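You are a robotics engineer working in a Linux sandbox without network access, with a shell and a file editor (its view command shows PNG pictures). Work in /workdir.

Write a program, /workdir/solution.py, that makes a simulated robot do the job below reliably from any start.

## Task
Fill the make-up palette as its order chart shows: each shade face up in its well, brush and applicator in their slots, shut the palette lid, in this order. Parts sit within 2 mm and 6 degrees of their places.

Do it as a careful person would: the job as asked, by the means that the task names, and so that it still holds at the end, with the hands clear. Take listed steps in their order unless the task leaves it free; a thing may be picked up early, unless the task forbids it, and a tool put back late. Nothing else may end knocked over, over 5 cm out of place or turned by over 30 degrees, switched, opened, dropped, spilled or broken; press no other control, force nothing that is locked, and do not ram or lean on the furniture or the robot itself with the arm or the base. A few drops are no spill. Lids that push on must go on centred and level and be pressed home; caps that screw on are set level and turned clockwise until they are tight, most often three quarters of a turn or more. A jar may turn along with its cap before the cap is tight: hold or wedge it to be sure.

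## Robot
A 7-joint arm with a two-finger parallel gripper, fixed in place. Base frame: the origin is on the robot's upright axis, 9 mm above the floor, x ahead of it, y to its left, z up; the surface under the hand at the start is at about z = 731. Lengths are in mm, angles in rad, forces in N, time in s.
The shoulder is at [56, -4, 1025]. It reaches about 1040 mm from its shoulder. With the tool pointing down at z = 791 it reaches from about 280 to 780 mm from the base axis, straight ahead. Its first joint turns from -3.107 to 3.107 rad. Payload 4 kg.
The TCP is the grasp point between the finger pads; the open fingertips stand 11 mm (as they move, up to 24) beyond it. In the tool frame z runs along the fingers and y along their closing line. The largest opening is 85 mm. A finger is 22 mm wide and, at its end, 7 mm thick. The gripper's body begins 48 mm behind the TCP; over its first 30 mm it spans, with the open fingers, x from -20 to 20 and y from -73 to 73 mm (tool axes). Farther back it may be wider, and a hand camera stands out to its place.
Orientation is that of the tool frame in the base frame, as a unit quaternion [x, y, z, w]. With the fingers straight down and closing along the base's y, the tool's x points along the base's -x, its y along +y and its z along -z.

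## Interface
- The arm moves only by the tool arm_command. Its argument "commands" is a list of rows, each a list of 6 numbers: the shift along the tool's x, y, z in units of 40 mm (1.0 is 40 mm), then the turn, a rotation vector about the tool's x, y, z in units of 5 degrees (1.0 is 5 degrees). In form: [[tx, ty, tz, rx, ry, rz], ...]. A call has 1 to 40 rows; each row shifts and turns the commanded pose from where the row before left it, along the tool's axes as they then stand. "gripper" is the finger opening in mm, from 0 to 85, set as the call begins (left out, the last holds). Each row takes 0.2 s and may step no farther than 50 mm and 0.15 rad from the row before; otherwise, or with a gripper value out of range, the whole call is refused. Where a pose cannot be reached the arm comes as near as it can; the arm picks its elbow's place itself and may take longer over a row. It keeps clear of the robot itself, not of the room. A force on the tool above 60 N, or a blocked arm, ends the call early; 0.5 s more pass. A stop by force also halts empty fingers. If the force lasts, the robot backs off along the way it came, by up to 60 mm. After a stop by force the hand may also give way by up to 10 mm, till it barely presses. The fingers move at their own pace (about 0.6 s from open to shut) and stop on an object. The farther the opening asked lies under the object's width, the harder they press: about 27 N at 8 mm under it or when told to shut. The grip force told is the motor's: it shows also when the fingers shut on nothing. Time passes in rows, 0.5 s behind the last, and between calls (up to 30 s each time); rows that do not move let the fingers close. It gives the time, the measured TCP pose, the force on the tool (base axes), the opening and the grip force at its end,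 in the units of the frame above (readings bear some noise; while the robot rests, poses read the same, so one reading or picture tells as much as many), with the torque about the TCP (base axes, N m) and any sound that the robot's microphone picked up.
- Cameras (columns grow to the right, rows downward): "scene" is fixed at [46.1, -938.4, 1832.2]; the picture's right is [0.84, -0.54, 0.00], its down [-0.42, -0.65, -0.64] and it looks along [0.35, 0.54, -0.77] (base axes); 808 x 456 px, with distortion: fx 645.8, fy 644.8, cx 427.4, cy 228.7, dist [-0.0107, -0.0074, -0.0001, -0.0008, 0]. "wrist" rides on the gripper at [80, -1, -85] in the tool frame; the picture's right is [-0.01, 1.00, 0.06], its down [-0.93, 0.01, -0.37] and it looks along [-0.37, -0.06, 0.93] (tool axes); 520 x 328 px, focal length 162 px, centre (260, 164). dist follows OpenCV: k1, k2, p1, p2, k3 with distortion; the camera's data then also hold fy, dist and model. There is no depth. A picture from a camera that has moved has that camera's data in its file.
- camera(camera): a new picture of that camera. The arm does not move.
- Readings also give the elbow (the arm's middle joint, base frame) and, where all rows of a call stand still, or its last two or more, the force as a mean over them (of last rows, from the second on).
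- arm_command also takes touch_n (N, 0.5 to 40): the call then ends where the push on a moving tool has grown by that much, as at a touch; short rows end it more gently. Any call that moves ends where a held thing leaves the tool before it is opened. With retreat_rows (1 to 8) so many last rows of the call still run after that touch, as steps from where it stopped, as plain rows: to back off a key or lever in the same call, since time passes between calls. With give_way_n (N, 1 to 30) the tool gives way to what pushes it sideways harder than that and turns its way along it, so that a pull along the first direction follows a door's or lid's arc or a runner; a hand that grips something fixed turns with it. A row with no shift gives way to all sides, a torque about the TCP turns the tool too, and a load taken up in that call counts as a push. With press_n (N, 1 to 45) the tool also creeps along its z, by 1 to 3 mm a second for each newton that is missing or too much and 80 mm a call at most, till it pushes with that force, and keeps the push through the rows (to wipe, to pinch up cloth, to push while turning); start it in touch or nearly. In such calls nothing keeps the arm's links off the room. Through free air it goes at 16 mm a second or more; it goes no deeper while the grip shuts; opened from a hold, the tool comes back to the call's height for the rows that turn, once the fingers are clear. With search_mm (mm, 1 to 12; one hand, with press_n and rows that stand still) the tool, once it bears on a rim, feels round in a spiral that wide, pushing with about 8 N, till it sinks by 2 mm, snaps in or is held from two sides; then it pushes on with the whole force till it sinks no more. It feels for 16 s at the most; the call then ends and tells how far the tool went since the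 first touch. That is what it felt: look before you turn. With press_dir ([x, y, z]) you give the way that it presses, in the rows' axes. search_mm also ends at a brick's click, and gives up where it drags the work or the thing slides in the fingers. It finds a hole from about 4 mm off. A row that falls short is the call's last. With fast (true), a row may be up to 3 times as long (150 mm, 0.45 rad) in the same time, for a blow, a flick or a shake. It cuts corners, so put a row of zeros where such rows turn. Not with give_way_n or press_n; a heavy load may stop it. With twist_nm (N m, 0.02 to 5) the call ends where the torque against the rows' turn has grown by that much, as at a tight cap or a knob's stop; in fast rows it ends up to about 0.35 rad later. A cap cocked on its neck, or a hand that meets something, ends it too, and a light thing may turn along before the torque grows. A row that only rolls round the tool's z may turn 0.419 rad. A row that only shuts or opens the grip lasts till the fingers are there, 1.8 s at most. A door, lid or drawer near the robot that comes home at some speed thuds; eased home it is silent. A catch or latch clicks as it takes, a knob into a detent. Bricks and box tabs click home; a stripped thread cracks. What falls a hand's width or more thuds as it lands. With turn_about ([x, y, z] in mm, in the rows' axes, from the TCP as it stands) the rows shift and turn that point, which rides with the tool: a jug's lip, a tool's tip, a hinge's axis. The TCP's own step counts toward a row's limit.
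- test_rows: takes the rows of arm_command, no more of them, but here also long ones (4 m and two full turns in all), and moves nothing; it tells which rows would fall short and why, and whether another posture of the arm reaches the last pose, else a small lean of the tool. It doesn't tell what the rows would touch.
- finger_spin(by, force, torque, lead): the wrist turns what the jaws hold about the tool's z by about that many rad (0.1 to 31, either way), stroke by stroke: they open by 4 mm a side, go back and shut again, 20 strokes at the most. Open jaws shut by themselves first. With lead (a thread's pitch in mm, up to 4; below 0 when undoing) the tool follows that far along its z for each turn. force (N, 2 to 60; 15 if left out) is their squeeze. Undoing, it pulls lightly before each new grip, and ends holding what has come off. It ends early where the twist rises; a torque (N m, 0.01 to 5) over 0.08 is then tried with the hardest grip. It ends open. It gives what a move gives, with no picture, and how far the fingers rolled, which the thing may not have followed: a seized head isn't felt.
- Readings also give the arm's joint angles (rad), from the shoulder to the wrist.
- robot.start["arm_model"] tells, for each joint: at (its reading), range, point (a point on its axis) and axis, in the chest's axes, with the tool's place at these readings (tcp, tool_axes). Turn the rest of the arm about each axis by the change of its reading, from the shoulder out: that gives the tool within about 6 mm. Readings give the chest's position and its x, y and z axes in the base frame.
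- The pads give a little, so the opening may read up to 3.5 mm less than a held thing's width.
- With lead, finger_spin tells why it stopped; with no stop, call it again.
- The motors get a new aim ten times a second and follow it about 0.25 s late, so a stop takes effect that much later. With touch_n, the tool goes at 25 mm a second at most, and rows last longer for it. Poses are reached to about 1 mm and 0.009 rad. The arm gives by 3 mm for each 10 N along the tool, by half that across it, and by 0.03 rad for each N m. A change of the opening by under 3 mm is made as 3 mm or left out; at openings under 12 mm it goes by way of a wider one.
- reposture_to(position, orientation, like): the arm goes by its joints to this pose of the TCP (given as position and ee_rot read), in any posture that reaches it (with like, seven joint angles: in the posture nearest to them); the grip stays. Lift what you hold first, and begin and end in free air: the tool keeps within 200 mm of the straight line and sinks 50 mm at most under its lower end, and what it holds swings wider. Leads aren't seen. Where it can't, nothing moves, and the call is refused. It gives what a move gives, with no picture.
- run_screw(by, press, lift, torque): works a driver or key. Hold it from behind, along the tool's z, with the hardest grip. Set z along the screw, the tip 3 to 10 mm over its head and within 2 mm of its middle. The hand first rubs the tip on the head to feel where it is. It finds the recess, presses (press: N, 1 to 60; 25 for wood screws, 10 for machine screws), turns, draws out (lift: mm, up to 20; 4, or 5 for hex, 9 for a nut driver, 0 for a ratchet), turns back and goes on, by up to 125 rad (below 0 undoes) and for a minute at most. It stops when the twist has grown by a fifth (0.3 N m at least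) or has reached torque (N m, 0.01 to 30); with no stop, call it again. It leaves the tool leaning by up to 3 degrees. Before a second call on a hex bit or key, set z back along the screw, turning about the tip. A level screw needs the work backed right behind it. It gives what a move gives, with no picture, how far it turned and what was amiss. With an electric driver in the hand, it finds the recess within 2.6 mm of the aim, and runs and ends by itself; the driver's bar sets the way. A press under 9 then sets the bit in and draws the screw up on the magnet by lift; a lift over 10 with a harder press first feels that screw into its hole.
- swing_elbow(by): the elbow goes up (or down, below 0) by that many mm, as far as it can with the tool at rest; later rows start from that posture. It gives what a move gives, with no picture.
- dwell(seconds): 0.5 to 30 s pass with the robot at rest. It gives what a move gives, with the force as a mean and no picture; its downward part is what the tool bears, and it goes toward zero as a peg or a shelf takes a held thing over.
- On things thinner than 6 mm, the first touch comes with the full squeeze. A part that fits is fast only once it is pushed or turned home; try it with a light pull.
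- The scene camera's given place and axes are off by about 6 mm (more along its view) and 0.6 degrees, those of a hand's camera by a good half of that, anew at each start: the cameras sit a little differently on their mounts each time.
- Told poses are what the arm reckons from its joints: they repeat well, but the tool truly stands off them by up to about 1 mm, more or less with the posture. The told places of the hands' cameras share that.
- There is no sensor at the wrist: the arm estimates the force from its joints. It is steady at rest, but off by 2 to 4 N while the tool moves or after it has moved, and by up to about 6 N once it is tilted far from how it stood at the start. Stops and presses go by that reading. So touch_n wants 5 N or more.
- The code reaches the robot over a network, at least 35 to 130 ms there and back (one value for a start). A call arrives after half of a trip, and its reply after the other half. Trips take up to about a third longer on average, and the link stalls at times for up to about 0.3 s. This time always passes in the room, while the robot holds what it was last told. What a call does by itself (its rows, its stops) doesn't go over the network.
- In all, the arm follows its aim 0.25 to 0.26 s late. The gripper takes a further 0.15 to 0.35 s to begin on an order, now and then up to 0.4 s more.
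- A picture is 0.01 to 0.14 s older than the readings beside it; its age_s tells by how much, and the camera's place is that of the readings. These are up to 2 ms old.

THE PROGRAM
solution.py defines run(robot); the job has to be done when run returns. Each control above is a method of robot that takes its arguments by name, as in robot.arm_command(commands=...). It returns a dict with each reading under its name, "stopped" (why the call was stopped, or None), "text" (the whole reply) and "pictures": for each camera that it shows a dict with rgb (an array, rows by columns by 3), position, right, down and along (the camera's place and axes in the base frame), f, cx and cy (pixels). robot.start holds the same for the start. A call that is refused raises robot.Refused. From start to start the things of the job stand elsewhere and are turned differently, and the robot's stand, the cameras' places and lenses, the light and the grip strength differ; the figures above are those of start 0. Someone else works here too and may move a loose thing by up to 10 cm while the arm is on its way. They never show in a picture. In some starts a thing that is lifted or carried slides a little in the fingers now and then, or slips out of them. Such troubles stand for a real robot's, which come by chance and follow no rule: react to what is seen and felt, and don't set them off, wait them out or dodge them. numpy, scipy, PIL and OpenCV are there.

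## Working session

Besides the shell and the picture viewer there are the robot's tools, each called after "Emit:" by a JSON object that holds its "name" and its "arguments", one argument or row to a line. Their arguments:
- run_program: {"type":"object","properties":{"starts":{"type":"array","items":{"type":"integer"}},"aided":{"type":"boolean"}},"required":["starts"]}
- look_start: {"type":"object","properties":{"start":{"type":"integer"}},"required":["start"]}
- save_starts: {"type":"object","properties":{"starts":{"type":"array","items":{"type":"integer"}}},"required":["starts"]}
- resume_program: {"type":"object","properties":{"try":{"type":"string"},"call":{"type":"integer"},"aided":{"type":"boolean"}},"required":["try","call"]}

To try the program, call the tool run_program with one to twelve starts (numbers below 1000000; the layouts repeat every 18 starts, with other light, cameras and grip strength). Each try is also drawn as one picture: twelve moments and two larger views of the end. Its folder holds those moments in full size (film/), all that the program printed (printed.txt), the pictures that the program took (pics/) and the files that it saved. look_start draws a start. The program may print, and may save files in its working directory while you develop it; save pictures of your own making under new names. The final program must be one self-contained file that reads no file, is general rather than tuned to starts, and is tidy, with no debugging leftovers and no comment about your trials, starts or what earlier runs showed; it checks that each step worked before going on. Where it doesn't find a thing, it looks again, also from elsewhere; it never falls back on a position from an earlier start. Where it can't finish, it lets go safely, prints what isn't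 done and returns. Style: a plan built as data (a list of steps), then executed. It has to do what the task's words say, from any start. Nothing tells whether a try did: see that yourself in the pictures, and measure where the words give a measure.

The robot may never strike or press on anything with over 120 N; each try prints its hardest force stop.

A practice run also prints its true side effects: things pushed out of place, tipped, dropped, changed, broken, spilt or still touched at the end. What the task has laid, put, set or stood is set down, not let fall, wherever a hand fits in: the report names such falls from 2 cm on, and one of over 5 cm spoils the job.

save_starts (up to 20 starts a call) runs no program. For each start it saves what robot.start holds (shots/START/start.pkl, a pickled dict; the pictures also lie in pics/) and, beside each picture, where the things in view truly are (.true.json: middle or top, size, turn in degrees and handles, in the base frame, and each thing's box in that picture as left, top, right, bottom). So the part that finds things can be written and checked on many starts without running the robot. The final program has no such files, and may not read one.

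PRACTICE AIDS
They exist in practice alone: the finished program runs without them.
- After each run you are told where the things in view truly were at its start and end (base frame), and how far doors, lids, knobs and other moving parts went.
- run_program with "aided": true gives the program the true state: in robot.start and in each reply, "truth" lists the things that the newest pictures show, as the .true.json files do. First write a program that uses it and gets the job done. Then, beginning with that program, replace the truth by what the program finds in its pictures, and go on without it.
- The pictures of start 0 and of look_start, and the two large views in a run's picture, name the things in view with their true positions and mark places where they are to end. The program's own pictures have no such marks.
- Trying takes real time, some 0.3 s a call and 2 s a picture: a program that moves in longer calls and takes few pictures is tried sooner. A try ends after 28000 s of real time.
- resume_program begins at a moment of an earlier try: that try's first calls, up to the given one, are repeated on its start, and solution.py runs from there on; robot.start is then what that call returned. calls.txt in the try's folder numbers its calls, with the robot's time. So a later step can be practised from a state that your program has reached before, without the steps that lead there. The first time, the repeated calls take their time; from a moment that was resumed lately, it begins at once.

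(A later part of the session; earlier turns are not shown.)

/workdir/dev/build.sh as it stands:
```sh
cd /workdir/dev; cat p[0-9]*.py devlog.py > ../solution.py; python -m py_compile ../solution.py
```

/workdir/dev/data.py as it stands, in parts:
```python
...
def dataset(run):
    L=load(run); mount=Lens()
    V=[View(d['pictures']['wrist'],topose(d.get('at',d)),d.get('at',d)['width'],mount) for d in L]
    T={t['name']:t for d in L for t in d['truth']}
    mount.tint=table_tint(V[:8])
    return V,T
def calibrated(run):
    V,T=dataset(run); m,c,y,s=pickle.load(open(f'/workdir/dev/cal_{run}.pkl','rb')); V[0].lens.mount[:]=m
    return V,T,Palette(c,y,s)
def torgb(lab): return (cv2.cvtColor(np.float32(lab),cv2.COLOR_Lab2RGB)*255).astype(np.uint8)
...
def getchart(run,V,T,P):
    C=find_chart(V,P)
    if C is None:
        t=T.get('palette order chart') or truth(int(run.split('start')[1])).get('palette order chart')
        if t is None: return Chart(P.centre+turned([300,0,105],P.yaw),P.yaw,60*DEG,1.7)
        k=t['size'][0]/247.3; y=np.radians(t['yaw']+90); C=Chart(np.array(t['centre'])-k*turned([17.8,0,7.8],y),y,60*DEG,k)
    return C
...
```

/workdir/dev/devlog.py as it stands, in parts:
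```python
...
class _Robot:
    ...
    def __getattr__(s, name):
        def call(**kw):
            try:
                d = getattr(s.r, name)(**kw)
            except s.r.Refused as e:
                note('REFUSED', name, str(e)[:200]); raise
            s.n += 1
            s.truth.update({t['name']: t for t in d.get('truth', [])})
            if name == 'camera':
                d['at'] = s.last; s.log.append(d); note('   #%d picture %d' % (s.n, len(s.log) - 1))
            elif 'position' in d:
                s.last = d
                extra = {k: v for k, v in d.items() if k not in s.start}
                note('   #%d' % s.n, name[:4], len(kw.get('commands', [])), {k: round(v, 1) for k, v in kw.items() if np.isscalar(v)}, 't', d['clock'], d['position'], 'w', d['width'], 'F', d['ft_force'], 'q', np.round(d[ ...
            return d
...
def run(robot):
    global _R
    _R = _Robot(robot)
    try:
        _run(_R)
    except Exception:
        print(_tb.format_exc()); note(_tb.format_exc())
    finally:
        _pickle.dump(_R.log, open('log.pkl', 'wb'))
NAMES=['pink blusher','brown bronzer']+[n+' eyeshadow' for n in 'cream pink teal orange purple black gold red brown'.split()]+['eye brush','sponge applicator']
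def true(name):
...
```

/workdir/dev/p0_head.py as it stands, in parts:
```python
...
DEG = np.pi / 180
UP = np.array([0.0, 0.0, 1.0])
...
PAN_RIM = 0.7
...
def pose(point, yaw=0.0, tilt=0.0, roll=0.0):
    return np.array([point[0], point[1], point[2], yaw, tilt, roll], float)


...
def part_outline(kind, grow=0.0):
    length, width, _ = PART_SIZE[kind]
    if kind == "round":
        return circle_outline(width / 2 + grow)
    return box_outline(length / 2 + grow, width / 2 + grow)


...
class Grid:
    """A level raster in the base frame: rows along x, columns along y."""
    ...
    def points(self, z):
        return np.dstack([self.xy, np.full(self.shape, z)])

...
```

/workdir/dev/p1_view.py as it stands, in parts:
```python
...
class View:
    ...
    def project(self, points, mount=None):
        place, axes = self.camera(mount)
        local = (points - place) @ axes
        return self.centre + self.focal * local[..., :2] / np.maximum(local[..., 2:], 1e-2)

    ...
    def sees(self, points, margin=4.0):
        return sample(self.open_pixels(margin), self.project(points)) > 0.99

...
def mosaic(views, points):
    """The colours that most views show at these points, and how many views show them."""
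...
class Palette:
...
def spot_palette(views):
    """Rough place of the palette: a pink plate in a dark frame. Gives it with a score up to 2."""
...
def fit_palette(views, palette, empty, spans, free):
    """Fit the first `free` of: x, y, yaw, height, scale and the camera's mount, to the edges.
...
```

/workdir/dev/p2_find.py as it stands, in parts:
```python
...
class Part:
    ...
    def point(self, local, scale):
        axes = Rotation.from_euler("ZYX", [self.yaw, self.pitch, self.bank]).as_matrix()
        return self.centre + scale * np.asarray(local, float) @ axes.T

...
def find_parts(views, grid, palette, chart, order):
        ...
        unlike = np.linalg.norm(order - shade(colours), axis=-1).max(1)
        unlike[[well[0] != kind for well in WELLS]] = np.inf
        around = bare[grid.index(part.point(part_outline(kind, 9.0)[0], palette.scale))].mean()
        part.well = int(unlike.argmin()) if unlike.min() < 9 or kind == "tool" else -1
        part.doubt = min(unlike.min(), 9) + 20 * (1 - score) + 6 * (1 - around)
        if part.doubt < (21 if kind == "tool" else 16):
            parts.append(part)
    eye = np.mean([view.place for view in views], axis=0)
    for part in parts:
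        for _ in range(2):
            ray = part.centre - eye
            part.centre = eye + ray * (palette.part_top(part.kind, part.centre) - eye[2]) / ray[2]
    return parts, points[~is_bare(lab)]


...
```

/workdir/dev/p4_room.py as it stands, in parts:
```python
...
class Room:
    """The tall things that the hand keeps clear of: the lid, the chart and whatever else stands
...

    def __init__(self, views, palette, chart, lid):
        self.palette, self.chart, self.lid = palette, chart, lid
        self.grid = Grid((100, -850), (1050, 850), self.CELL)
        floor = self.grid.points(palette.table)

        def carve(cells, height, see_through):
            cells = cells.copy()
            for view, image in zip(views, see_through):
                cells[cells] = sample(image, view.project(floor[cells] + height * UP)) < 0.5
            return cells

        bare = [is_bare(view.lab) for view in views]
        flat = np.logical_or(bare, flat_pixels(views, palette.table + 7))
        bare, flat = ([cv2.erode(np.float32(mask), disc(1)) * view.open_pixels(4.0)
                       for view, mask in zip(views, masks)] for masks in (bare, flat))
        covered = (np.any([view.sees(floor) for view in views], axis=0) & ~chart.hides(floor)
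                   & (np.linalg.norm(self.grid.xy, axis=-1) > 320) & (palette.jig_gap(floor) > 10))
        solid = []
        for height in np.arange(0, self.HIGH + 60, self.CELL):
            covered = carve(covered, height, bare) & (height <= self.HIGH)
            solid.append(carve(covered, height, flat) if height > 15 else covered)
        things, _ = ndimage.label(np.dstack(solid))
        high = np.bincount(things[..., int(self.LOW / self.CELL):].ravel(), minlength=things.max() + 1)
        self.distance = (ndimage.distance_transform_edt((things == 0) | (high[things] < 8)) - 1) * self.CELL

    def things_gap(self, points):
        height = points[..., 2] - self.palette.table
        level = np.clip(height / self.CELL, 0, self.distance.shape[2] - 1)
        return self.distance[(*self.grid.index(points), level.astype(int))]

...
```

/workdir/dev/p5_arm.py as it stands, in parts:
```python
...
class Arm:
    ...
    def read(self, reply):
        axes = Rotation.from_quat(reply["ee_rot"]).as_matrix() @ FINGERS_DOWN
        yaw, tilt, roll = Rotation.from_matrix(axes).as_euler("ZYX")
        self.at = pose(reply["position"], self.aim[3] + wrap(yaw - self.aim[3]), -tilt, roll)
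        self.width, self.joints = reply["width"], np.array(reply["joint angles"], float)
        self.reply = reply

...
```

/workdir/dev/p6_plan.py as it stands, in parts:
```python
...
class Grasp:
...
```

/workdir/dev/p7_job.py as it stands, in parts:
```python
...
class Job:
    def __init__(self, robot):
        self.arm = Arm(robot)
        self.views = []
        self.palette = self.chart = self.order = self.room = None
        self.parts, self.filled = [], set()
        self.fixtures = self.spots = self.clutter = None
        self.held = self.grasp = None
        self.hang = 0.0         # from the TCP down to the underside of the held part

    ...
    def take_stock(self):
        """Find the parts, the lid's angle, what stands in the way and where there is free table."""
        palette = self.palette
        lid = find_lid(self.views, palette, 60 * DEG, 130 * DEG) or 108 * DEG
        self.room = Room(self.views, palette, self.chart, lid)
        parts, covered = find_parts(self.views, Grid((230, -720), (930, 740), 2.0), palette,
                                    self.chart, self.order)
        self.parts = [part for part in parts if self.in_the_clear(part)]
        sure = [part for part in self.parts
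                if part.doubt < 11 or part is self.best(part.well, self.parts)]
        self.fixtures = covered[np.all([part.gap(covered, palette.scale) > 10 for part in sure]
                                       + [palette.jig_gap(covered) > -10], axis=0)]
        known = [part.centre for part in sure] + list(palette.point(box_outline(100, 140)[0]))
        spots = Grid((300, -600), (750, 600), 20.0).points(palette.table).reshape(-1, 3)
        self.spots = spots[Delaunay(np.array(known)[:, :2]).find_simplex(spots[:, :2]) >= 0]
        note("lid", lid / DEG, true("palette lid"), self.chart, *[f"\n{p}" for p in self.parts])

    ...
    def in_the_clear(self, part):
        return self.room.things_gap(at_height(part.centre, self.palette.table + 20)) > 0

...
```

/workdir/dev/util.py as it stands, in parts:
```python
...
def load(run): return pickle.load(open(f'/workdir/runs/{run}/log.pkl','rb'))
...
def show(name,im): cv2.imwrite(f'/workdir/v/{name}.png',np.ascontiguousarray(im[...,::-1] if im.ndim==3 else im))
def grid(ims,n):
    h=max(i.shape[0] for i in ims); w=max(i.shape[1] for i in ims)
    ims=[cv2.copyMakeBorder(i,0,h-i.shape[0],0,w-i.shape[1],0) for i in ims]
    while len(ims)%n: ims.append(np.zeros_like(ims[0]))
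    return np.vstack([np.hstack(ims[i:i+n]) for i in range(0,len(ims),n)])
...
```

```bash
cd /workdir/dev && cat p3_chart.py data.py t9.py util.py; python - <<'E'
import pickle
l=pickle.load(open('/workdir/runs/011_start3/log.pkl','rb'))
for t in l[0]['truth'][:40]: print(t)
E
```

```text
# --------------------------------------------------------------------------------------- chart

@dataclass
class Chart:
    """The order chart: a drawing of the palette, hinge side up, on a leaning board."""
    centre: np.ndarray
    yaw: float
    slope: float
    scale: float

    @property
    def axes(self):
        return Rotation.from_euler("ZY", [self.yaw, -self.slope]).as_matrix()

    def point(self, local):
        return self.centre + self.scale * np.asarray(local, float) @ self.axes.T

    def local(self, points):
        return (points - self.centre) @ self.axes / self.scale

    def hides(self, points):
        local = self.local(points)
        return (local[..., 2] < 3) & (np.abs(local[..., 1]) < CHART_HALF_WIDTH + 10)


def chart_discs(view, guess):
    """The drawn round wells that a view shows: their places in the drawing and their pixels."""
    wells = np.array([(a, b, 0.0) for kind, a, b in WELLS if kind == "round"])
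    grid = Grid((-130, -240), (130, 240), 1.5)
    lab, _ = mosaic([view], guess.point(grid.points(0.0)))
    discs = np.array([at_height(grid.xy[spot], 0.0)
                      for _, spot, _ in find_shapes(lab, grid.cell, "round", 0.6)]).reshape(-1, 3)
    best = (6, None, None)
    for middle, zoom in itertools.product(discs, np.arange(0.75, 1.3, 0.05)):
        gaps = np.linalg.norm((middle + zoom * (wells - wells.mean(0)))[:, None] - discs, axis=-1)
        hit = gaps.min(1) < 10
        if hit.sum() > best[0]:
            best = (hit.sum(), wells[hit], view.project(guess.point(discs[gaps.argmin(1)[hit]])))
    return best[1:]


def find_chart(views, palette):
    """The chart behind the palette, or None unless two views show its round wells."""
    guess = Chart(palette.centre + turned([300, 0, 105], palette.yaw), palette.yaw, 60 * DEG, 1.65)
    sightings = [(view, *chart_discs(view, guess)) for view in views]
    sightings = [sighting for sighting in sightings if sighting[1] is not None]
    if len(sightings) < 2:
        return None
    prior = np.r_[guess.centre, guess.yaw, guess.slope, guess.scale]
    doubt = np.array([100, 100, 100, 0.3, 0.2, 0.2])

    def misses(values):
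        chart = Chart(values[:3], *values[3:])
        return np.concatenate([(view.project(chart.point(wells)) - pixels).ravel()
                               for view, wells, pixels in sightings] + [(values - prior) / doubt])

    fit = least_squares(misses, prior, x_scale=doubt, loss="soft_l1")
    return Chart(fit.x[:3], *fit.x[3:]) if np.median(np.abs(fit.fun)) < 2 else None


def read_order(views, chart):
    """The shades of body and tip that the chart shows in each well, or None if one is hidden."""
    order = []
    for kind, a, b in WELLS:
        lab, count = mosaic(views, chart.point(colour_spots(kind) + [a, b, 0]))
        if count.min() == 0:
            return None
        order.append(shade(np.median(lab, axis=1)))
    return np.array(order)
import glob,sys,time
from util import *
for f in sorted(glob.glob('/workdir/dev/p[0-9]*.py')): exec(compile(open(f).read(),f,'exec'))
np.set_printoptions(precision=2,suppress=True,linewidth=200)
SETS=['010_start0','010_start1','010_start14','011_start3','011_start5','011_start6','011_start15','011_start16','008_start2','008_start4','008_start7','008_start13','008_start17','009_start12','009_start8','009_start9','009_start10','009_start11']
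def topose(d):
    e=Rotation.from_matrix(Rotation.from_quat(d['ee_rot']).as_matrix()@FINGERS_DOWN).as_euler('ZYX')*[1,-1,1]
    return np.r_[d['position'],e]
def dataset(run):
    L=load(run); mount=Lens()
    V=[View(d['pictures']['wrist'],topose(d.get('at',d)),d.get('at',d)['width'],mount) for d in L]
    T={t['name']:t for d in L for t in d['truth']}
    mount.tint=table_tint(V[:8])
    return V,T
def calibrated(run):
    V,T=dataset(run); m,c,y,s=pickle.load(open(f'/workdir/dev/cal_{run}.pkl','rb')); V[0].lens.mount[:]=m
    return V,T,Palette(c,y,s)
def torgb(lab): return (cv2.cvtColor(np.float32(lab),cv2.COLOR_Lab2RGB)*255).astype(np.uint8)
NAMES=['pink blusher','brown bronzer']+[n+' eyeshadow' for n in 'cream pink teal orange purple black gold red brown'.split()]+['eye brush','sponge applicator']
KIND=lambda n:'round' if 'eyeshadow' in n else 'oblong' if n in('pink blusher','brown bronzer') else 'tool' if n in('eye brush','sponge applicator') else None
def getchart(run,V,T,P):
    C=find_chart(V,P)
    if C is None:
        t=T.get('palette order chart') or truth(int(run.split('start')[1])).get('palette order chart')
        if t is None: return Chart(P.centre+turned([300,0,105],P.yaw),P.yaw,60*DEG,1.7)
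        k=t['size'][0]/247.3; y=np.radians(t['yaw']+90); C=Chart(np.array(t['centre'])-k*turned([17.8,0,7.8],y),y,60*DEG,k)
    return C
note=lambda *a:None; true=lambda n:None
from data import *
note=lambda *a:None; true=lambda n:None
class FakeRobot:
    def __init__(s,run): s.start=load(run)[0]
order0=None
for run in SETS:
    V,T,P=calibrated(run); t0=time.time()
    C=find_chart(V,P); order=read_order(V,C) if C else None
    if order is None: order=order0; C=getchart(run,V,T,P)
    order0=order
    J=Job(FakeRobot(run)); J.views,J.palette,J.chart,J.order=V,P,C,order; A=J.arm
    A.joints=np.array(load(run)[5]['at']['joint angles']); A.aim=pose(P.centre+200*UP)
    top=[0]
    def go(*t,**k): A.aim=t[-1]; A.at=t[-1]; top[0]=max(top[0],max(p[2] for p in t)); return True
    def grip(o): A.width=o
    def feel(d,step=0): A.aim=shifted(A.aim,-(d-8)*UP); A.at=A.aim; return True
    A.go=A.move=go; A.grip=grip; A.look=lambda:None; A.feel_down=feel
    J.take_stock(); J.clutter=J.fixtures; out=[]; lid=J.room.lid
    assert A.reaches(np.array([lid_pose(A,P,a*DEG) for a in range(10,126,5)])).all()
    for w in range(13):
        p=J.best(w,J.parts); msg=''
        if p is None: out.append(f'{w}:MISSING'); continue
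        try:
            J.look_at(p.centre,0); g=J.hover_over(p)
            if g is None: J.room.lid=69*DEG; msg+='LID '; J.look_at(p.centre,0); g=J.hover_over(p)
            if g is None: out.append(f'{w}:NONE'); J.room.lid=lid; continue
            cl=J.room.clearance(g.pose,g.opening)[0]; A.width=g.width; J.held=p; J.grasp=g; top[0]=0
            if not g.square or msg or cl<12: msg+=f'y{(g.pose[3]-P.yaw)/DEG:.0f} t{g.pose[4]/DEG:.0f} c{cl:.0f}'
            if not g.square or 'LID' in msg:
                J.set_aside(); J.room.lid=lid
                if top[0]-P.table>85: msg+=f' high{top[0]-P.table:.0f}'
                J.look_at(p.centre,0); p.yaw=A.bearing(p.centre); g=J.hover_over(p); assert g.square; A.width=g.width; top[0]=0
            J.travel(pose(at_height(P.seat(w),P.centre[2]+43),P.yaw))
            if top[0]-P.table>65: msg+=f' HIGH{top[0]-P.table:.0f}'
            J.parts.remove(p); J.look_from(22,40,70)
        except Trouble as e: msg+=str(e)
        if msg: out.append(f'{w}:{msg}')
    print(run[9:],' | '.join(out),round(time.time()-t0))
import numpy as np, cv2, pickle, json
def load(run): return pickle.load(open(f'/workdir/runs/{run}/log.pkl','rb'))
def proj(c,P):
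    d=P-c['position']; z=d@c['along']
    return np.stack([c['cx']+c['f']*(d@c['right'])/z, c['cy']+c.get('fy',c['f'])*(d@c['down'])/z],-1)
def ortho(c,o,ex,ey,w,h,res):
    u,v=np.meshgrid((np.arange(w)-w/2)*res,(np.arange(h)-h/2)*res)
    P=np.asarray(o,float)+u[...,None]*ex+v[...,None]*ey
    m=proj(c,P).astype(np.float32)-0.5
    return cv2.remap(c['rgb'],m[...,0],m[...,1],cv2.INTER_CUBIC)
def show(name,im): cv2.imwrite(f'/workdir/v/{name}.png',np.ascontiguousarray(im[...,::-1] if im.ndim==3 else im))
def grid(ims,n):
    h=max(i.shape[0] for i in ims); w=max(i.shape[1] for i in ims)
    ims=[cv2.copyMakeBorder(i,0,h-i.shape[0],0,w-i.shape[1],0) for i in ims]
    while len(ims)%n: ims.append(np.zeros_like(ims[0]))
    return np.vstack([np.hstack(ims[i:i+n]) for i in range(0,len(ims),n)])
def truth(s):
    T={}
    for c in ('scene','wrist'):
        for t in json.load(open(f'/workdir/shots/{s}/pics/000_{c}.true.json'))['things']: T[t['name']]=t
    return T
{'name': 'cream eyeshadow', 'centre': [537.0, 320.0, 753.0], 'size': [26.0, 26.0, 7.0], 'yaw': -175.0, 'tilt': 0, 'foot_top_z': [749.0, 757.0]}
{'name': 'gold eyeshadow', 'centre': [477.0, 154.0, 753.0], 'size': [26.0, 26.0, 7.0], 'yaw': 31.0, 'tilt': 0, 'foot_top_z': [749.0, 757.0]}
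{'name': 'orange eyeshadow', 'centre': [713.0, -146.0, 753.0], 'size': [26.0, 26.0, 7.0], 'yaw': -3.0, 'tilt': 0, 'foot_top_z': [749.0, 757.0]}
{'name': 'pink eyeshadow', 'centre': [730.0, 145.0, 753.0], 'size': [26.0, 26.0, 7.0], 'yaw': -83.0, 'tilt': 0, 'foot_top_z': [749.0, 757.0]}
{'name': 'red eyeshadow', 'centre': [604.0, 339.0, 753.0], 'size': [26.0, 26.0, 7.0], 'yaw': 172.0, 'tilt': 0, 'foot_top_z': [749.0, 757.0]}
{'name': 'purple eyeshadow', 'centre': [648.0, 203.0, 753.0], 'size': [26.0, 26.0, 7.0], 'yaw': 149.0, 'tilt': 0, 'foot_top_z': [749.0, 757.0]}
{'name': 'teal eyeshadow', 'centre': [423.0, 248.0, 753.0], 'size': [26.0, 26.0, 7.0], 'yaw': -170.0, 'tilt': 0, 'foot_top_z': [749.0, 757.0]}
{'name': 'brown eyeshadow', 'centre': [407.0, -70.0, 753.0], 'size': [26.0, 26.0, 7.0], 'yaw': 162.0, 'tilt': 0, 'foot_top_z': [749.0, 757.0]}
{'name': 'black eyeshadow', 'centre': [674.0, -38.0, 753.0], 'size': [26.0, 26.0, 7.0], 'yaw': -109.0, 'tilt': 0, 'foot_top_z': [749.0, 757.0]}
{'name': 'pink blusher', 'centre': [771.0, 386.0, 753.0], 'size': [32.0, 43.0, 7.0], 'yaw': 22.0, 'tilt': 0, 'foot_top_z': [749.0, 757.0]}
{'name': 'brown bronzer', 'centre': [527.0, -182.0, 753.0], 'size': [32.0, 43.0, 7.0], 'yaw': 134.0, 'tilt': 0, 'foot_top_z': [749.0, 757.0]}
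{'name': 'eye brush', 'centre': [434.0, -180.0, 752.0], 'size': [9.0, 45.0, 6.0], 'yaw': -84.0, 'tilt': 0, 'foot_top_z': [749.0, 755.0]}
{'name': 'sponge applicator', 'centre': [664.0, -309.0, 752.0], 'size': [9.0, 45.0, 6.0], 'yaw': -126.0, 'tilt': 0, 'foot_top_z': [749.0, 755.0]}
{'name': 'palette lid', 'centre': [661.0, 26.0, 813.0], 'handles': [[687.0, 24.0, 864.0]], 'moves': 'turns', 'axis': [0.08, 1.0, 0.0], 'pivot': [628.0, 29.0, 763.0], 'now': 117.9, 'shut_open': [0.0, 125.0]}
{'name': 'blue eyeshadow', 'centre': [471.0, -107.0, 753.0], 'size': [26.0, 26.0, 7.0], 'yaw': -63.0, 'tilt': 0, 'foot_top_z': [749.0, 757.0]}
{'name': 'palette case', 'centre': [570.0, 34.0, 758.0], 'size': [177.0, 112.0, 10.0], 'yaw': -95.0, 'tilt': 0, 'foot_top_z': [753.0, 763.0]}
```

View /workdir/start0/pics/000_scene.png

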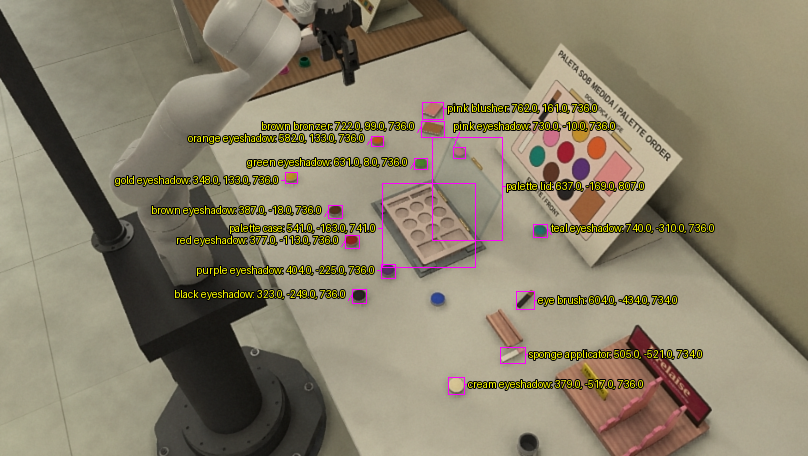

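```bash
cd /workdir/dev && cat t10.py && cat > t11.py <<'E'
from data import *
ims=[]
for run,name in (('008_start2','brown bronzer'),('009_start12','sponge applicator')):
    V,T,P=calibrated(run); C=getchart(run,V,T,P); R=Room(V,P,C,115*DEG)
    c=np.array(T[name]['centre']); print(run,c,len(V),[int(v.sees(c[None])[0]) for v in V])
    g=Grid(c-200,c+200,1.0); lab,n=mosaic(V,g.points(P.table+5)); im=torgb(lab)
    h=np.zeros(g.shape)
    for z in range(0,200,6): h[R.things_gap(g.points(P.table+z+1))<0]=z+6
    hm=cv2.applyColorMap(np.uint8(h.clip(0,200)*1.25),cv2.COLORMAP_JET)[...,::-1]
    ims+= [im[::-1,::-1],np.where(h[...,None]>0,hm,im)[::-1,::-1]]
show('a',grid([np.ascontiguousarray(i) for i in ims],2))
E
python t11.py
```

```text
from data import *
class FakeRobot:
    def __init__(s,run): s.start=load(run)[0]
order0=None; ims=[]
for run in ['010_start0','010_start1','011_start15','011_start16','008_start2','008_start17']:
    V,T,P=calibrated(run)
    C=find_chart(V,P); order=read_order(V,C) if C else None
    if order is None: order=order0; C=getchart(run,V,T,P)
    order0=order
    J=Job(FakeRobot(run)); J.views,J.palette,J.chart,J.order=V,P,C,order; J.take_stock(); R=J.room
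    G=Grid((300,-600),(950,400),2.); im=torgb(mosaic(V,G.points(P.table+7))[0])
    h=sum(np.minimum(np.minimum(R.things_gap(G.points(P.table+z)),R.chart_gap(G.points(P.table+z))),R.lid_gap(G.points(P.table+z)))<0 for z in range(0,210,6))*6
    im[h>0]=im[h>0]*0.5+0.5*cv2.applyColorMap(np.uint8(h*1.2),cv2.COLORMAP_JET)[...,::-1][h>0]
    ims.append(im)
show('a',grid(ims,3))
008_start2 [322. 417. 748.] 13 [1, 0, 1, 0, 0, 0, 0, 0, 0, 0, 0, 0, 0]
009_start12 [ 574. -133.  747.] 13 [1, 1, 0, 0, 0, 1, 0, 1, 1, 0, 0, 1, 0]
```

View /workdir/v/a.png

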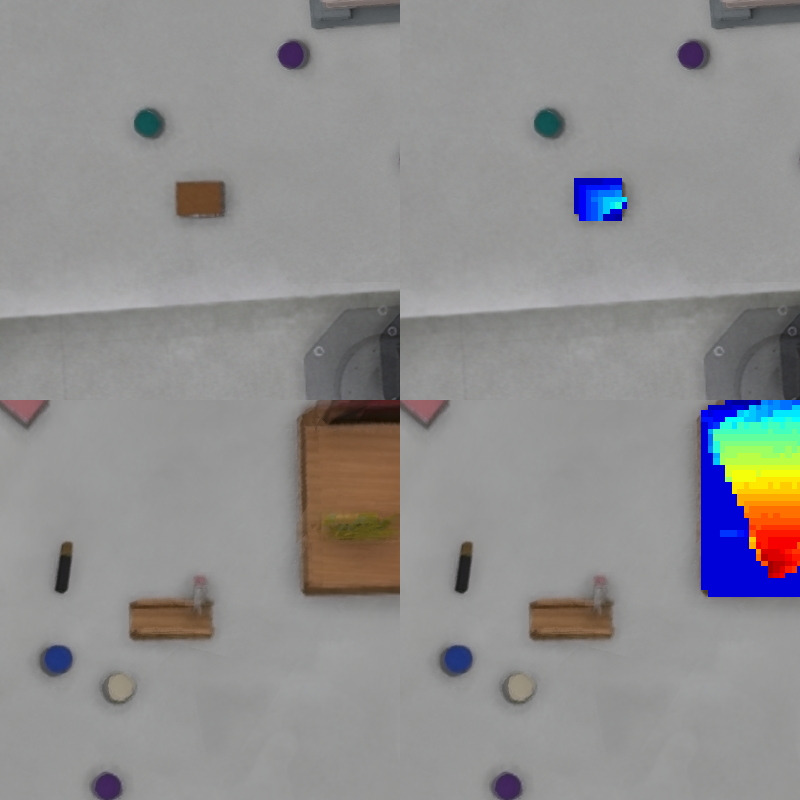

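```bash
cd /workdir/dev && python - <<'E'
import re
s=open('p4_room.py').read()
s=s.replace("def __init__(self, views, palette, chart, lid):","def __init__(self, views, palette, chart, lid, parts):")
s=s.replace("""        solid = []
""","""        for part in parts:
            covered &= part.gap(floor, palette.scale) > 10
        solid = []
""")
open('p4_room.py','w').write(s)
s=open('p7_job.py').read()
s=s.replace("""        self.room = Room(self.views, palette, self.chart, lid)
""","")
s=s.replace("""        self.parts = [part for part in parts if self.in_the_clear(part)]
""","""        self.room = Room(self.views, palette, self.chart, lid,
                         [part for part in parts if part.doubt < 10])
        self.parts = [part for part in parts if self.in_the_clear(part)]
""")
s=s.replace("""        self.hang = 0.0 ""","""        self.rim = None         # height of the case's top face, as felt
        self.hang = 0.0 """)
open('p7_job.py','w').write(s)
E
bash build.sh
```

```text
(no output)
```

Emit:
{"name": "run_program", "arguments": {
  "starts": [4],
  "aided": true
}}

```text
start 4: the program ran to its end; ended at 483 s after 333 calls; force stops 0; side effects: none; picture: runs/012_start4/film.png
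truly, at the start (base frame, mm): cream eyeshadow middle [739.0, -112.0, 739.0], turned 132.0 degrees; gold eyeshadow middle [328.0, 214.0, 739.0], turned 146.0 degrees; orange eyeshadow middle [621.0, 457.0, 739.0], turned -88.0 degrees; pink eyeshadow middle [765.0, 118.0, 739.0], turned -125.0 degrees; red eyeshadow middle [474.0, 396.0, 739.0], turned -157.0 degrees; purple eyeshadow middle [504.0, 156.0, 739.0], turned -18.0 degrees; teal eyeshadow middle [430.0, 496.0, 739.0], turned -57.0 degrees; brown eyeshadow middle [562.0, 90.0, 739.0], turned -150.0 degrees; black eyeshadow middle [521.0, 341.0, 739.0], turned 131.0 degrees; pink blusher middle [461.0, 632.0, 739.0], turned 134.0 degrees; brown bronzer middle [517.0, 571.0, 739.0], turned 139.0 degrees; eye brush middle [712.0, -3.0, 738.0], turned -36.0 degrees; sponge applicator middle [764.0, -11.0, 738.0], turned -73.0 degrees; palette lid middle [719.0, 308.0, 804.0], turned to 118.1 degrees (shut 0.0, open 125.0); blue eyeshadow middle [656.0, 85.0, 739.0], turned -70.0 degrees; palette case middle [644.0, 242.0, 744.0], turned -49.0 degrees
truly, at the end (base frame, mm): gold eyeshadow middle [328.0, 214.0, 739.0], turned 146.0 degrees; orange eyeshadow middle [621.0, 457.0, 739.0], turned -88.0 degrees; pink eyeshadow middle [765.0, 118.0, 739.0], turned -125.0 degrees; red eyeshadow middle [474.0, 396.0, 739.0], turned -157.0 degrees; purple eyeshadow middle [504.0, 156.0, 739.0], turned -18.0 degrees; teal eyeshadow middle [430.0, 496.0, 739.0], turned -57.0 degrees; brown eyeshadow middle [562.0, 90.0, 739.0], turned -150.0 degrees; black eyeshadow middle [521.0, 341.0, 739.0], turned 131.0 degrees; pink blusher middle [600.0, 21.0, 739.0], turned 92.0 degrees; brown bronzer middle [517.0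, 571.0, 739.0], turned 139.0 degrees; eye brush middle [712.0, -3.0, 738.0], turned -36.0 degrees; sponge applicator middle [764.0, -11.0, 738.0], turned -73.0 degrees; palette lid middle [724.0, 312.0, 799.0], turned to 124.4 degrees (shut 0.0, open 125.0); blue eyeshadow middle [656.0, 85.0, 739.0], turned -70.0 degrees; palette case middle [645.0, 242.0, 744.0], turned -49.0 degrees; grey swab cup middle [955.0, -181.0, 757.0], turned -66.0 degrees
truly, parts that move: palette lid turns from 0 (shut) to 125 (open) degrees: 118.1 at the start, 118.1 to 124.4 on the way, 124.4 at the end
trouble 0 the part does not go into its well
trouble 0 the part does not go into its well
trouble 0 the part does not go into its well
trouble 0 the part does not go into its well
trouble 0 the part does not go into its well
trouble 0 the part does not go into its well
trouble 0 the part does not go into its well
trouble 0 the part does not go into its well
Could not fill the hinge-side oblong well: the part does not go into its well.
Not done: fill the hinge-side oblong well; fill the front oblong well; fill the hinge-side left round well; fill the middle left round well; fill the front left round well; fill the hinge-side right round well; fill the middle right round well; fill the front right round well; fill the hinge-side centre round well; fill the middle centre round well; fill the front centre round well; check the shades; fill the hinge-side tool slot; fill the front tool slot; check the whole palette; lower the lid; press the lid shut; move the hand clear.
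```

```bash
cd /workdir/runs/012_start4 && grep -n "STEP" dev.txt; awk '/STEP feel/{f=1} f' dev.txt | head -95 | sed -e "s/ q \[[^]]*\]//" | cut -c1-260
```

```text
1:STEP free the wrist
3:STEP find the palette
41:STEP read the order chart
48:STEP find the parts
66:STEP feel the palette's height
73:STEP fill the hinge-side oblong well
STEP feel the palette's height
   #30 arm_ 1 {'gripper': 0.0} t 60.4 [615.3, 335.9, 986.3] w 0.0 F [1.2, 0.7, 4.5]   {'mean force': [1.24, 0.68, 4.47], "joints allow a turn about the tool's z of": [3.142, -3.665]}
route [[688.0, 161.0, 786.0]]
   #31 arm_ 8 {} t 62.5 [687.7, 161.1, 784.6] w 0.0 F [-0.5, -0.8, 0.5]   {"joints allow a turn about the tool's z of": [3.491, -3.142]}
   #32 arm_ 12 {'touch_n': 6} t 64.8 [688.6, 161.2, 774.0] w 0.0 F [-0.1, -0.1, 1.9] stopped in row 9: the force on the tool changed by as much as was aske  {"joints allow a turn about the tool's z of": [3.491, -3.142], 'stopped in row 9': "the force on the to
   #33 arm_ 2 {} t 65.8 [688.4, 161.1, 806.4] w 0.0 F [-0.7, -0.8, -0.3]   {"joints allow a turn about the tool's z of": [3.491, -3.142]}
rim 750.2 747.8392048886568
STEP fill the hinge-side oblong well
route [[462.0, 631.0, 912.0]]
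   #34 arm_ 15 {} t 69.5 [461.0, 631.8, 911.4] w 0.0 F [0.5, -1.4, 0.7]   {"joints allow a turn about the tool's z of": [2.793, -3.316]}
   #35 arm_ 1 {'gripper': 85.0} t 71.2 [461.4, 631.6, 911.5] w 85.1 F [0.8, -1.4, 1.1]   {'mean force': [0.56, -1.45, 1.11], "joints allow a turn about the tool's z of": [2.793, -3.316]}
   #36 picture 15
locate 0 Part(kind='oblong', centre=array([462.43, 631.39, 740.67]), yaw=np.float64(0.6981317007977318), well=0, doubt=np.float32(3.9504318), pitch=0.0, bank=0.0)
fitted Part(kind='oblong', centre=array([462.19, 632.57, 740.66]), yaw=np.float64(0.7550983961360391), well=0, doubt=np.float32(3.9504318), pitch=np.float64(0.007439903280872184), bank=np.float64(0.002617805174837267)) 1.0 TRUE [[461.0, 632.0, 739.0], 134.0, 0
   #37 repo 0 {} t 72.3 [462.2, 630.7, 912.5] w 85.1 F [1.3, -0.7, 1.2]   
   #38 arm_ 1 {'gripper': 49.8} t 73.7 [462.2, 630.8, 912.6] w 50.4 F [1.2, -0.6, 1.2]   {'mean force': [1.22, -0.66, 1.16], "joints allow a turn about the tool's z of": [2.793, -3.316]}
   #39 arm_ 1 {'gripper': 49.8} t 74.5 [462.2, 630.8, 912.6] w 50.4 F [1.1, -0.6, 1.2]   {'mean force': [1.2, -0.63, 1.18], "joints allow a turn about the tool's z of": [2.793, -3.316]}
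route [[461.0, 631.0, 786.0]]
   #40 arm_ 5 {} t 76.0 [461.4, 631.5, 785.9] w 50.4 F [1.2, -0.1, 1.5]   {"joints allow a turn about the tool's z of": [2.618, -3.491]}
grasp Grasp(pose=array([461.04, 631.48, 754.19,   0.76,   0.14,   0.  ]), width=np.float64(34.84473614901498), opening=np.float64(49.84473614901498), twist=0.0, square=np.False_)
   #41 arm_ 17 {'touch_n': 6} t 79.5 [461.2, 631.6, 757.4] w 50.4 F [0.0, -0.5, 2.5] stopped in row 15: the force on the tool changed by as much as was ask  {"joints allow a turn about the tool's z of": [2.618, -3.491], 'stopped in row 15': "the force on the t
   #42 arm_ 2 {} t 80.5 [461.2, 632.6, 760.5] w 50.4 F [0.7, -0.2, 0.5]   {"joints allow a turn about the tool's z of": [2.618, -3.491]}
   #43 arm_ 1 {'gripper': 29.8} t 81.6 [461.7, 632.3, 760.3] w 34.4 F [0.4, 1.0, 1.6]   {'mean force': [1.18, 0.8, 1.42], "joints allow a turn about the tool's z of": [2.618, -3.491]}
   #44 arm_ 1 {'gripper': 29.8} t 82.4 [461.9, 632.2, 760.3] w 34.4 F [0.2, 0.4, 1.7]   {'mean force': [0.22, 0.34, 1.8], "joints allow a turn about the tool's z of": [2.618, -3.491]}
pick 34.4 34.84473614901498 4.537823571960075 TRUE [[461.0, 632.0, 739.0], 134.0, 0]
   #45 arm_ 4 {} t 83.7 [461.1, 632.0, 792.5] w 34.4 F [0.0, 0.5, 0.3]   {"joints allow a turn about the tool's z of": [2.618, -3.491]}
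route [[398.0, 418.0, 791.0]]
   #46 arm_ 10 {} t 86.4 [397.9, 417.6, 790.7] w 34.4 F [0.8, 0.2, -0.6]   {"joints allow a turn about the tool's z of": [2.967, -4.014]}
   #47 arm_ 19 {'touch_n': 6} t 90.0 [399.3, 418.4, 760.3] w 34.4 F [-1.6, -0.2, 0.4] stopped in row 15: the force on the tool changed by as much as was ask  {"joints allow a turn about the tool's z of": [2.967, -4.014], 'stopped in row 15': "the force on the 
   #48 arm_ 2 {} t 91.0 [399.4, 418.4, 760.3] w 34.4 F [-1.2, -0.1, 0.1]   {"joints allow a turn about the tool's z of": [2.967, -4.014]}
   #49 arm_ 1 {'gripper': 43.8} t 92.1 [399.4, 418.4, 760.2] w 43.6 F [-1.3, -0.3, -0.1]   {'mean force': [-1.33, -0.21, -0.04], "joints allow a turn about the tool's z of": [2.967, -4.014]}
   #50 arm_ 4 {} t 93.5 [398.0, 416.9, 775.0] w 43.6 F [1.2, 1.2, 0.8]   {"joints allow a turn about the tool's z of": [2.967, -4.014]}
   #51 arm_ 4 {} t 94.8 [397.5, 416.7, 807.4] w 43.6 F [1.2, -0.6, 0.4]   {"joints allow a turn about the tool's z of": [2.967, -4.014]}
route [[423.0, 448.0, 862.0]]
   #52 arm_ 3 {} t 96.0 [423.5, 448.5, 861.7] w 43.6 F [-0.4, 1.2, 0.0]   {"joints allow a turn about the tool's z of": [2.967, -3.665]}
   #53 arm_ 1 {'gripper': 85.0} t 97.3 [424.0, 448.8, 862.1] w 84.8 F [1.3, -0.2, -0.8]   {'mean force': [0.74, 0.25, -0.48], "joints allow a turn about the tool's z of": [2.967, -3.665]}
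   #54 picture 16
locate 0 Part(kind='oblong', centre=array([398.73, 418.15, 740.67]), yaw=np.float64(0.8726646259971648), well=0, doubt=np.float32(3.7152026), pitch=0.0, bank=0.0)
fitted Part(kind='oblong', centre=array([398.84, 418.26, 740.66]), yaw=np.float64(0.8882230029093613), well=0, doubt=np.float32(3.7152026), pitch=np.float64(0.004123160098991114), bank=np.float64(-0.00046693086029403626)) 1.0 TRUE [[398.0, 419.0, 739.0], 141.0
   #55 repo 0 {} t 98.5 [423.4, 447.9, 862.4] w 84.8 F [0.8, -0.4, -0.6]   
   #56 arm_ 1 {'gripper': 49.8} t 99.8 [423.4, 448.0, 862.4] w 50.0 F [0.7, -0.4, -0.5]   {'mean force': [0.76, -0.44, -0.59], "joints allow a turn about the tool's z of": [2.967, -3.665]}
route [[399.0, 418.0, 785.0]]
   #57 arm_ 4 {} t 101.2 [398.9, 418.0, 784.9] w 50.0 F [0.7, 0.2, 1.0]   {"joints allow a turn about the tool's z of": [2.967, -3.84]}
grasp Grasp(pose=array([398.84, 418.26, 752.86,   0.89,   0.  ,   0.  ]), width=np.float64(34.84473614901498), opening=np.float64(49.84473614901498), twist=0.0, square=True)
   #58 arm_ 17 {'touch_n': 6} t 104.6 [398.5, 418.6, 755.9] w 50.0 F [0.9, -0.4, 0.9] stopped in row 15: the force on the tool changed by as much as was ask  {"joints allow a turn about the tool's z of": [2.967, -3.84], 'stopped in row 15': "the force on the t
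   #59 arm_ 2 {} t 105.6 [398.5, 418.5, 761.2] w 50.0 F [0.5, 0.3, 0.7]   {"joints allow a turn about the tool's z of": [2.967, -3.84]}
   #60 arm_ 1 {'gripper': 29.8} t 106.7 [398.4, 418.6, 761.3] w 34.4 F [0.4, 0.5, 1.0]   {'mean force': [0.43, 0.45, 0.81], "joints allow a turn about the tool's z of": [2.967, -3.84]}
   #61 arm_ 1 {'gripper': 29.8} t 107.5 [398.4, 418.6, 761.3] w 34.4 F [0.3, 0.5, 0.9]   {'mean force': [0.35, 0.48, 0.92], "joints allow a turn about the tool's z of": [2.967, -3.84]}
pick 34.4 34.84473614901498 3.0378235719600752 TRUE [[398.0, 419.0, 739.0], 141.0, 0]
   #62 arm_ 4 {} t 108.8 [398.9, 418.0, 793.7] w 34.4 F [0.5, -0.2, -1.0]   {"joints allow a turn about the tool's z of": [2.967, -3.84]}
route [[709.0, 210.0, 791.0]]
   #63 arm_ 16 {} t 112.6 [708.9, 210.6, 790.4] w 34.4 F [0.1, -0.4, 0.9]   {"joints allow a turn about the tool's z of": [3.316, -2.967]}
   #64 picture 17
refit Palette(centre=array([645.24, 241.86, 747.84]), yaw=np.float64(0.7202533277312084), scale=np.float64(1.0248451808533816)) 0.7741347905282332 425 TRUE [[645.0, 242.0, 744.0], -49.0, 0]
held [-1.55  0.23 -0.01] -0.5014538366759657 2.937368334591529 0.5172413793103449 [707.59 209.75 772.8 ] TRUE [[708.0, 212.0, 767.0], 131.0, 0]
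   #65 arm_ 3 {} t 113.8 [710.5, 211.9, 783.4] w 34.4 F [0.4, 1.0, -0.3]   {"joints allow a turn about the tool's z of": [3.316, -2.967]}
   #66 arm_ 9 {'touch_n': 6} t 116.2 [710.6, 212.4, 776.7] w 34.4 F [-0.4, 0.5, 1.3] stopped in row 9: the force on the tool changed by as much as was aske  {"joints allow a turn about the tool's z of": [3.316, -2.967], 'stopped in row 9': "the force on the to
in 3.457333333333281 [0.33 0.34] TRUE [[710.0, 214.0, 754.0], 131.0, 0]
   #67 arm_ 3 {} t 117.4 [710.6, 212.5, 790.8] w 34.4 F [0.2, 0.4, -0.9]   {"joints allow a turn about the tool's z of": [3.316, -2.967]}
   #68 picture 18
refit Palette(centre=array([645.21, 241.91, 747.84]), yaw=np.float64(0.7225950039396456), scale=np.float64(1.0248451808533816)) 0.7603603603603604 422 TRUE [[645.0, 242.0, 744.0], -48.0, 0]
held [-1.3   0.52 -0.  ] -0.4246545888132433 2.5423806768954216 0.5 [709.28 212.03 773.2 ] TRUE [[710.0, 214.0, 768.0], 131.0, 0]
   #69 arm_ 3 {} t 118.7 [710.9, 212.2, 783.9] w 34.4 F [2.3, 0.3, 0.6]   {"joints allow a turn about the tool's z of": [3.316, -2.967]}
   #70 arm_ 9 {'touch_n': 6} t 121.0 [711.2, 212.5, 776.5] w 34.4 F [-0.2, 0.4, 5.3]   {"joints allow a turn about the tool's z of": [3.316, -2.967]}
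in 3.2573333333332357 [0.89 0.63] TRUE [[711.0, 214.0, 754.0], 132.0, 1]
   #71 arm_ 3 {} t 122.2 [710.7, 212.4, 791.5] w 34.4 F [-0.8, 0.2, 1.4]   {"joints allow a turn about the tool's z of": [3.316, -2.967]}
   #72 picture 19
refit Palette(centre=array([645.45, 241.94, 747.84]), yaw=np.float64(0.7224680658607553), scale=np.float64(1.0248451808533816)) 0.7445652173913043 411 TRUE [[645.0, 242.0, 744.0], -48.0, 0]
held [-1.31  0.12 -0.  ] -0.4403333363863768 2.8402601133830707 0.5 [709.64 211.62 773.9 ] TRUE [[710.0, 214.0, 769.0], 132.0, 0]
   #73 arm_ 3 {} t 123.4 [710.8, 212.2, 783.7] w 34.4 F [-0.1, -0.7, 1.0]   {"joints allow a turn about the tool's z of": [3.316, -2.967]}
   #74 arm_ 9 {'touch_n': 6} t 125.8 [711.7, 212.7, 776.7] w 34.4 F [-2.1, -1.2, 5.3]   {"joints allow a turn about the tool's z of": [3.316, -2.967]}
in 3.457333333333281 [1.41 0.5 ] TRUE [[711.0, 214.0, 754.0], 132.0, 0]
   #75 arm_ 3 {} t 126.9 [711.2, 213.1, 792.0] w 34.4 F [0.5, -1.0, 0.0]   {"joints allow a turn about the tool's z of": [3.316, -2.967]}
TROUBLE the part does not go into its well
   #76 arm_ 3 {} t 127.9 [710.9, 212.7, 807.7] w 30.1 F [1.4, -0.2, -0.5] stopped in row 3: the held thing left the tool; the commanded pose is   {"joints allow a turn about the tool's z of": [3.316, -2.967], 'stopped in row 3': 'the held thing left the tool; 
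   #77 repo 0 {} t 128.7 [710.8, 212.4, 807.5] w 30.1 F [1.5, 0.0, -0.3]   
route [[620.0, 0.0, 791.0]]
   #78 arm_ 11 {} t 131.4 [619.6, -0.6, 791.4] w 30.1 F [0.6, 1.4, 0.6]   {"joints allow a turn about the tool's z of": [2.967, -3.84]}
   #79 arm_ 19 {'touch_n': 6} t 135.1 [619.9, 0.3, 758.4] w 30.1 F [-0.3, -0.7, 2.5] stopped in row 16: the force on the tool changed by as much as was ask  {"joints allow a turn about the tool's z of": [2.967, -3.84], 'stopped in row 16': "the force on the to
   #80 arm_ 2 {} t 136.1 [620.1, 0.2, 758.4] w 30.1 F [0.1, -0.5, 1.6]   {"joints allow a turn about the tool's z of": [2.967, -3.84]}
   #81 arm_ 1 {'gripper': 43.8} t 137.2 [620.2, 0.2, 758.4] w 43.9 F [0.4, -0.2, 0.8]   {'mean force': [0.32, -0.24, 1.01], "joints allow a turn about the tool's z of": [2.967, -3.84]}
   #82 arm_ 4 {} t 138.6 [619.9, 0.0, 773.8] w 43.9 F [0.8, 0.4, 0.3]   {"joints allow a turn about the tool's z of": [2.967, -3.84]}
   #83 arm_ 4 {} t 139.9 [619.6, 0.3, 805.8] w 43.9 F [1.1, 0.5, -0.5]   {"joints allow a turn about the tool's z of": [2.967, -3.84]}
route [[655.0, 0.0, 862.0]]
   #84 arm_ 3 {} t 141.0 [654.7, 0.5, 862.9] w 43.9 F [-0.9, 0.6, 0.2]   {"joints allow a turn about the tool's z of": [2.967, -3.665]}
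   #85 arm_ 1 {'gripper': 85.0} t 142.7 [654.7, 0.4, 863.0] w 85.1 F [-0.6, 0.2, 0.6]   {'mean force': [-0.68, 0.2, 0.59], "joints allow a turn about the tool's z of": [2.967, -3.665]}
   #86 picture 20
locate 0 None
route [[580.0, 0.0, 1020.0]]
   #87 arm_ 6 {} t 144.8 [580.2, 0.5, 1020.2] w 85.1 F [1.3, 0.8, 2.2]   {"joints allow a turn about the tool's z of": [2.967, -3.84]}
   #88 picture 21
   #89 arm_ 1 {'gripper': 50.0} t 146.8 [580.2, 0.5, 1020.3] w 50.4 F [1.4, 0.8, 2.1]   {'mean force': [1.36, 0.82, 2.01], "joints allow a turn about the tool's z of": [2.967, -3.84]}
route [[715.0, 216.0, 882.0]]
   #90 arm_ 9 {} t 149.3 [715.1, 215.1, 882.2] w 50.4 F [-0.3, -0.1, 1.4]   {"joints allow a turn about the tool's z of": [2.967, -3.491]}
   #91 arm_ 1 {'gripper': 85.0} t 150.6 [715.1, 216.1, 882.2] w 85.1 F [-0.2, -1.5, 1.1]   {'mean force': [-0.05, -0.92, 1.08], "joints allow a turn about the tool's z of": [2.967, -3.491]}
```

```bash
cd /workdir/dev && python - <<'E'
s=open('devlog.py').read()
s=s.replace("extra = {k: v for k, v in d.items() if k not in s.start}","extra = {k: v for k, v in d.items() if k not in s.start and not k.startswith(('joints allow', 'mean force', 'stopped in'))}")
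s=s.replace("'q', np.round(d['joint angles'], 1).tolist(), (d['stopped'] or '')[:70]","'q7', round(d['joint angles'][6], 1), (d['stopped'] or '')[8:50]")
s=s.replace("""        _pickle.dump(_R.log, open('log.pkl', 'wb'))""","""        _pickle.dump(_R.log, open('log.pkl', 'wb'))
        if _J: _pickle.dump(_STATE, open('state.pkl', 'wb'))""")
s=s.replace("d['at'] = s.last;","d['at'] = s.last; _snap(len(s.log));")
s+='''
_J = []; _STATE = {}
_init = Job.__init__
def _jinit(self, robot):
    _init(self, robot); _J.append(self)
Job.__init__ = _jinit
def _snap(n):
    if _J:
        j = _J[0]; p = j.palette
        _STATE[n] = dict(mount=j.arm.lens.mount.copy(), tint=j.arm.lens.tint.copy(), palette=p and (p.centre.copy(), p.yaw, p.scale), rim=j.rim, hang=j.hang, filled=set(j.filled), order=j.order, held=j.held and j.held.well, chart=j.chart and (j.chart.centre, j.chart.yaw, j.chart.slope, j.chart.scale), aim=j.arm.aim.copy())
Part.__repr__ = lambda p: 'P(%s %s y%.1f w%d d%.1f p%.1f b%.1f)' % (p.kind, p.centre.round(1), p.yaw / DEG, p.well, p.doubt, p.pitch / DEG, p.bank / DEG)
Palette.__repr__ = lambda p: 'Pal(%s y%.2f s%.3f)' % (p.centre.round(1), p.yaw / DEG, p.scale)
Grasp.__repr__ = lambda g: 'G(%s %s w%.1f o%.0f tw%.0f %s)' % (g.pose[:3].round(1), (g.pose[3:] / DEG).round(), g.width, g.opening, g.twist / DEG, bool(g.square))
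def note(*a):
    print(*[round(float(x), 2) if isinstance(x, (float, np.floating)) else x for x in a], file=_R.f, flush=True)
'''
open('devlog.py','w').write(s)
E
grep -m1 "^palette" ../runs/012_start4/dev.txt | cut -c1-600; cat > t12.py <<'E'
from data import *
V,T=dataset('012_start4'); L=load('012_start4')
import re
line=[l for l in open('/workdir/runs/012_start4/dev.txt') if l.startswith('palette')][0]
P,_=spot_palette(V[1:8]); P,_,_=fit_palette(V[8:9],P,range(13),(8,6,4,2),3); P,a,c=fit_palette(V[8:13],P,range(13),(8,6,4,2.5,1.5,1.5),11)
print(P,V[0].lens)
v=V[17]; P,_,_=fit_palette([v],P,range(13),(4,2.5,1.5),3)
K=5; im=cv2.resize(np.uint8(v.rgb),None,fx=K,fy=K,interpolation=cv2.INTER_CUBIC)
def draw(pts,col):
    for p in v.project(pts): cv2.circle(im,tuple(np.rint((p+.5)*K-.5).astype(int)),1,col,-1)
g=Part('oblong',v.tool[:3]+(8.2-25.8)*UP,v.tool[3])
draw(g.point(part_outline('oblong',-PAN_RIM)[0],P.scale),(0,255,0))
draw(Part('oblong',P.point([27,-63.5,0]),P.yaw).point(part_outline('oblong',.6)[0],P.scale),(0,0,255))
c=((v.project(g.centre))*K).astype(int); show('a',im[c[1]-330:c[1]+330,c[0]-450:c[0]+450])
E
python t12.py
```

```text
palette Palette(centre=array([644.99, 241.18, 747.84]), yaw=np.float64(0.7194051807609351), scale=np.float64(1.0248451808533816)) 1.4065465 0.928171334431631 2817 Lens(mount=array([ 0.47,  0.32, -1.41, -0.01,  0.  , -0.  ]), tint=array([ 0.01,  0.03, -0.04], dtype=float32)) TRUE [[644.0, 242.0, 744.0], -49.0, 0]
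Palette(centre=array([644.99, 241.18, 747.84]), yaw=np.float64(0.7194033101339873), scale=np.float64(1.0248448444659237)) Lens(mount=array([ 0.47,  0.32, -1.41, -0.01,  0.  , -0.  ]), tint=array([ 0.01,  0.03, -0.04], dtype=float32))
```

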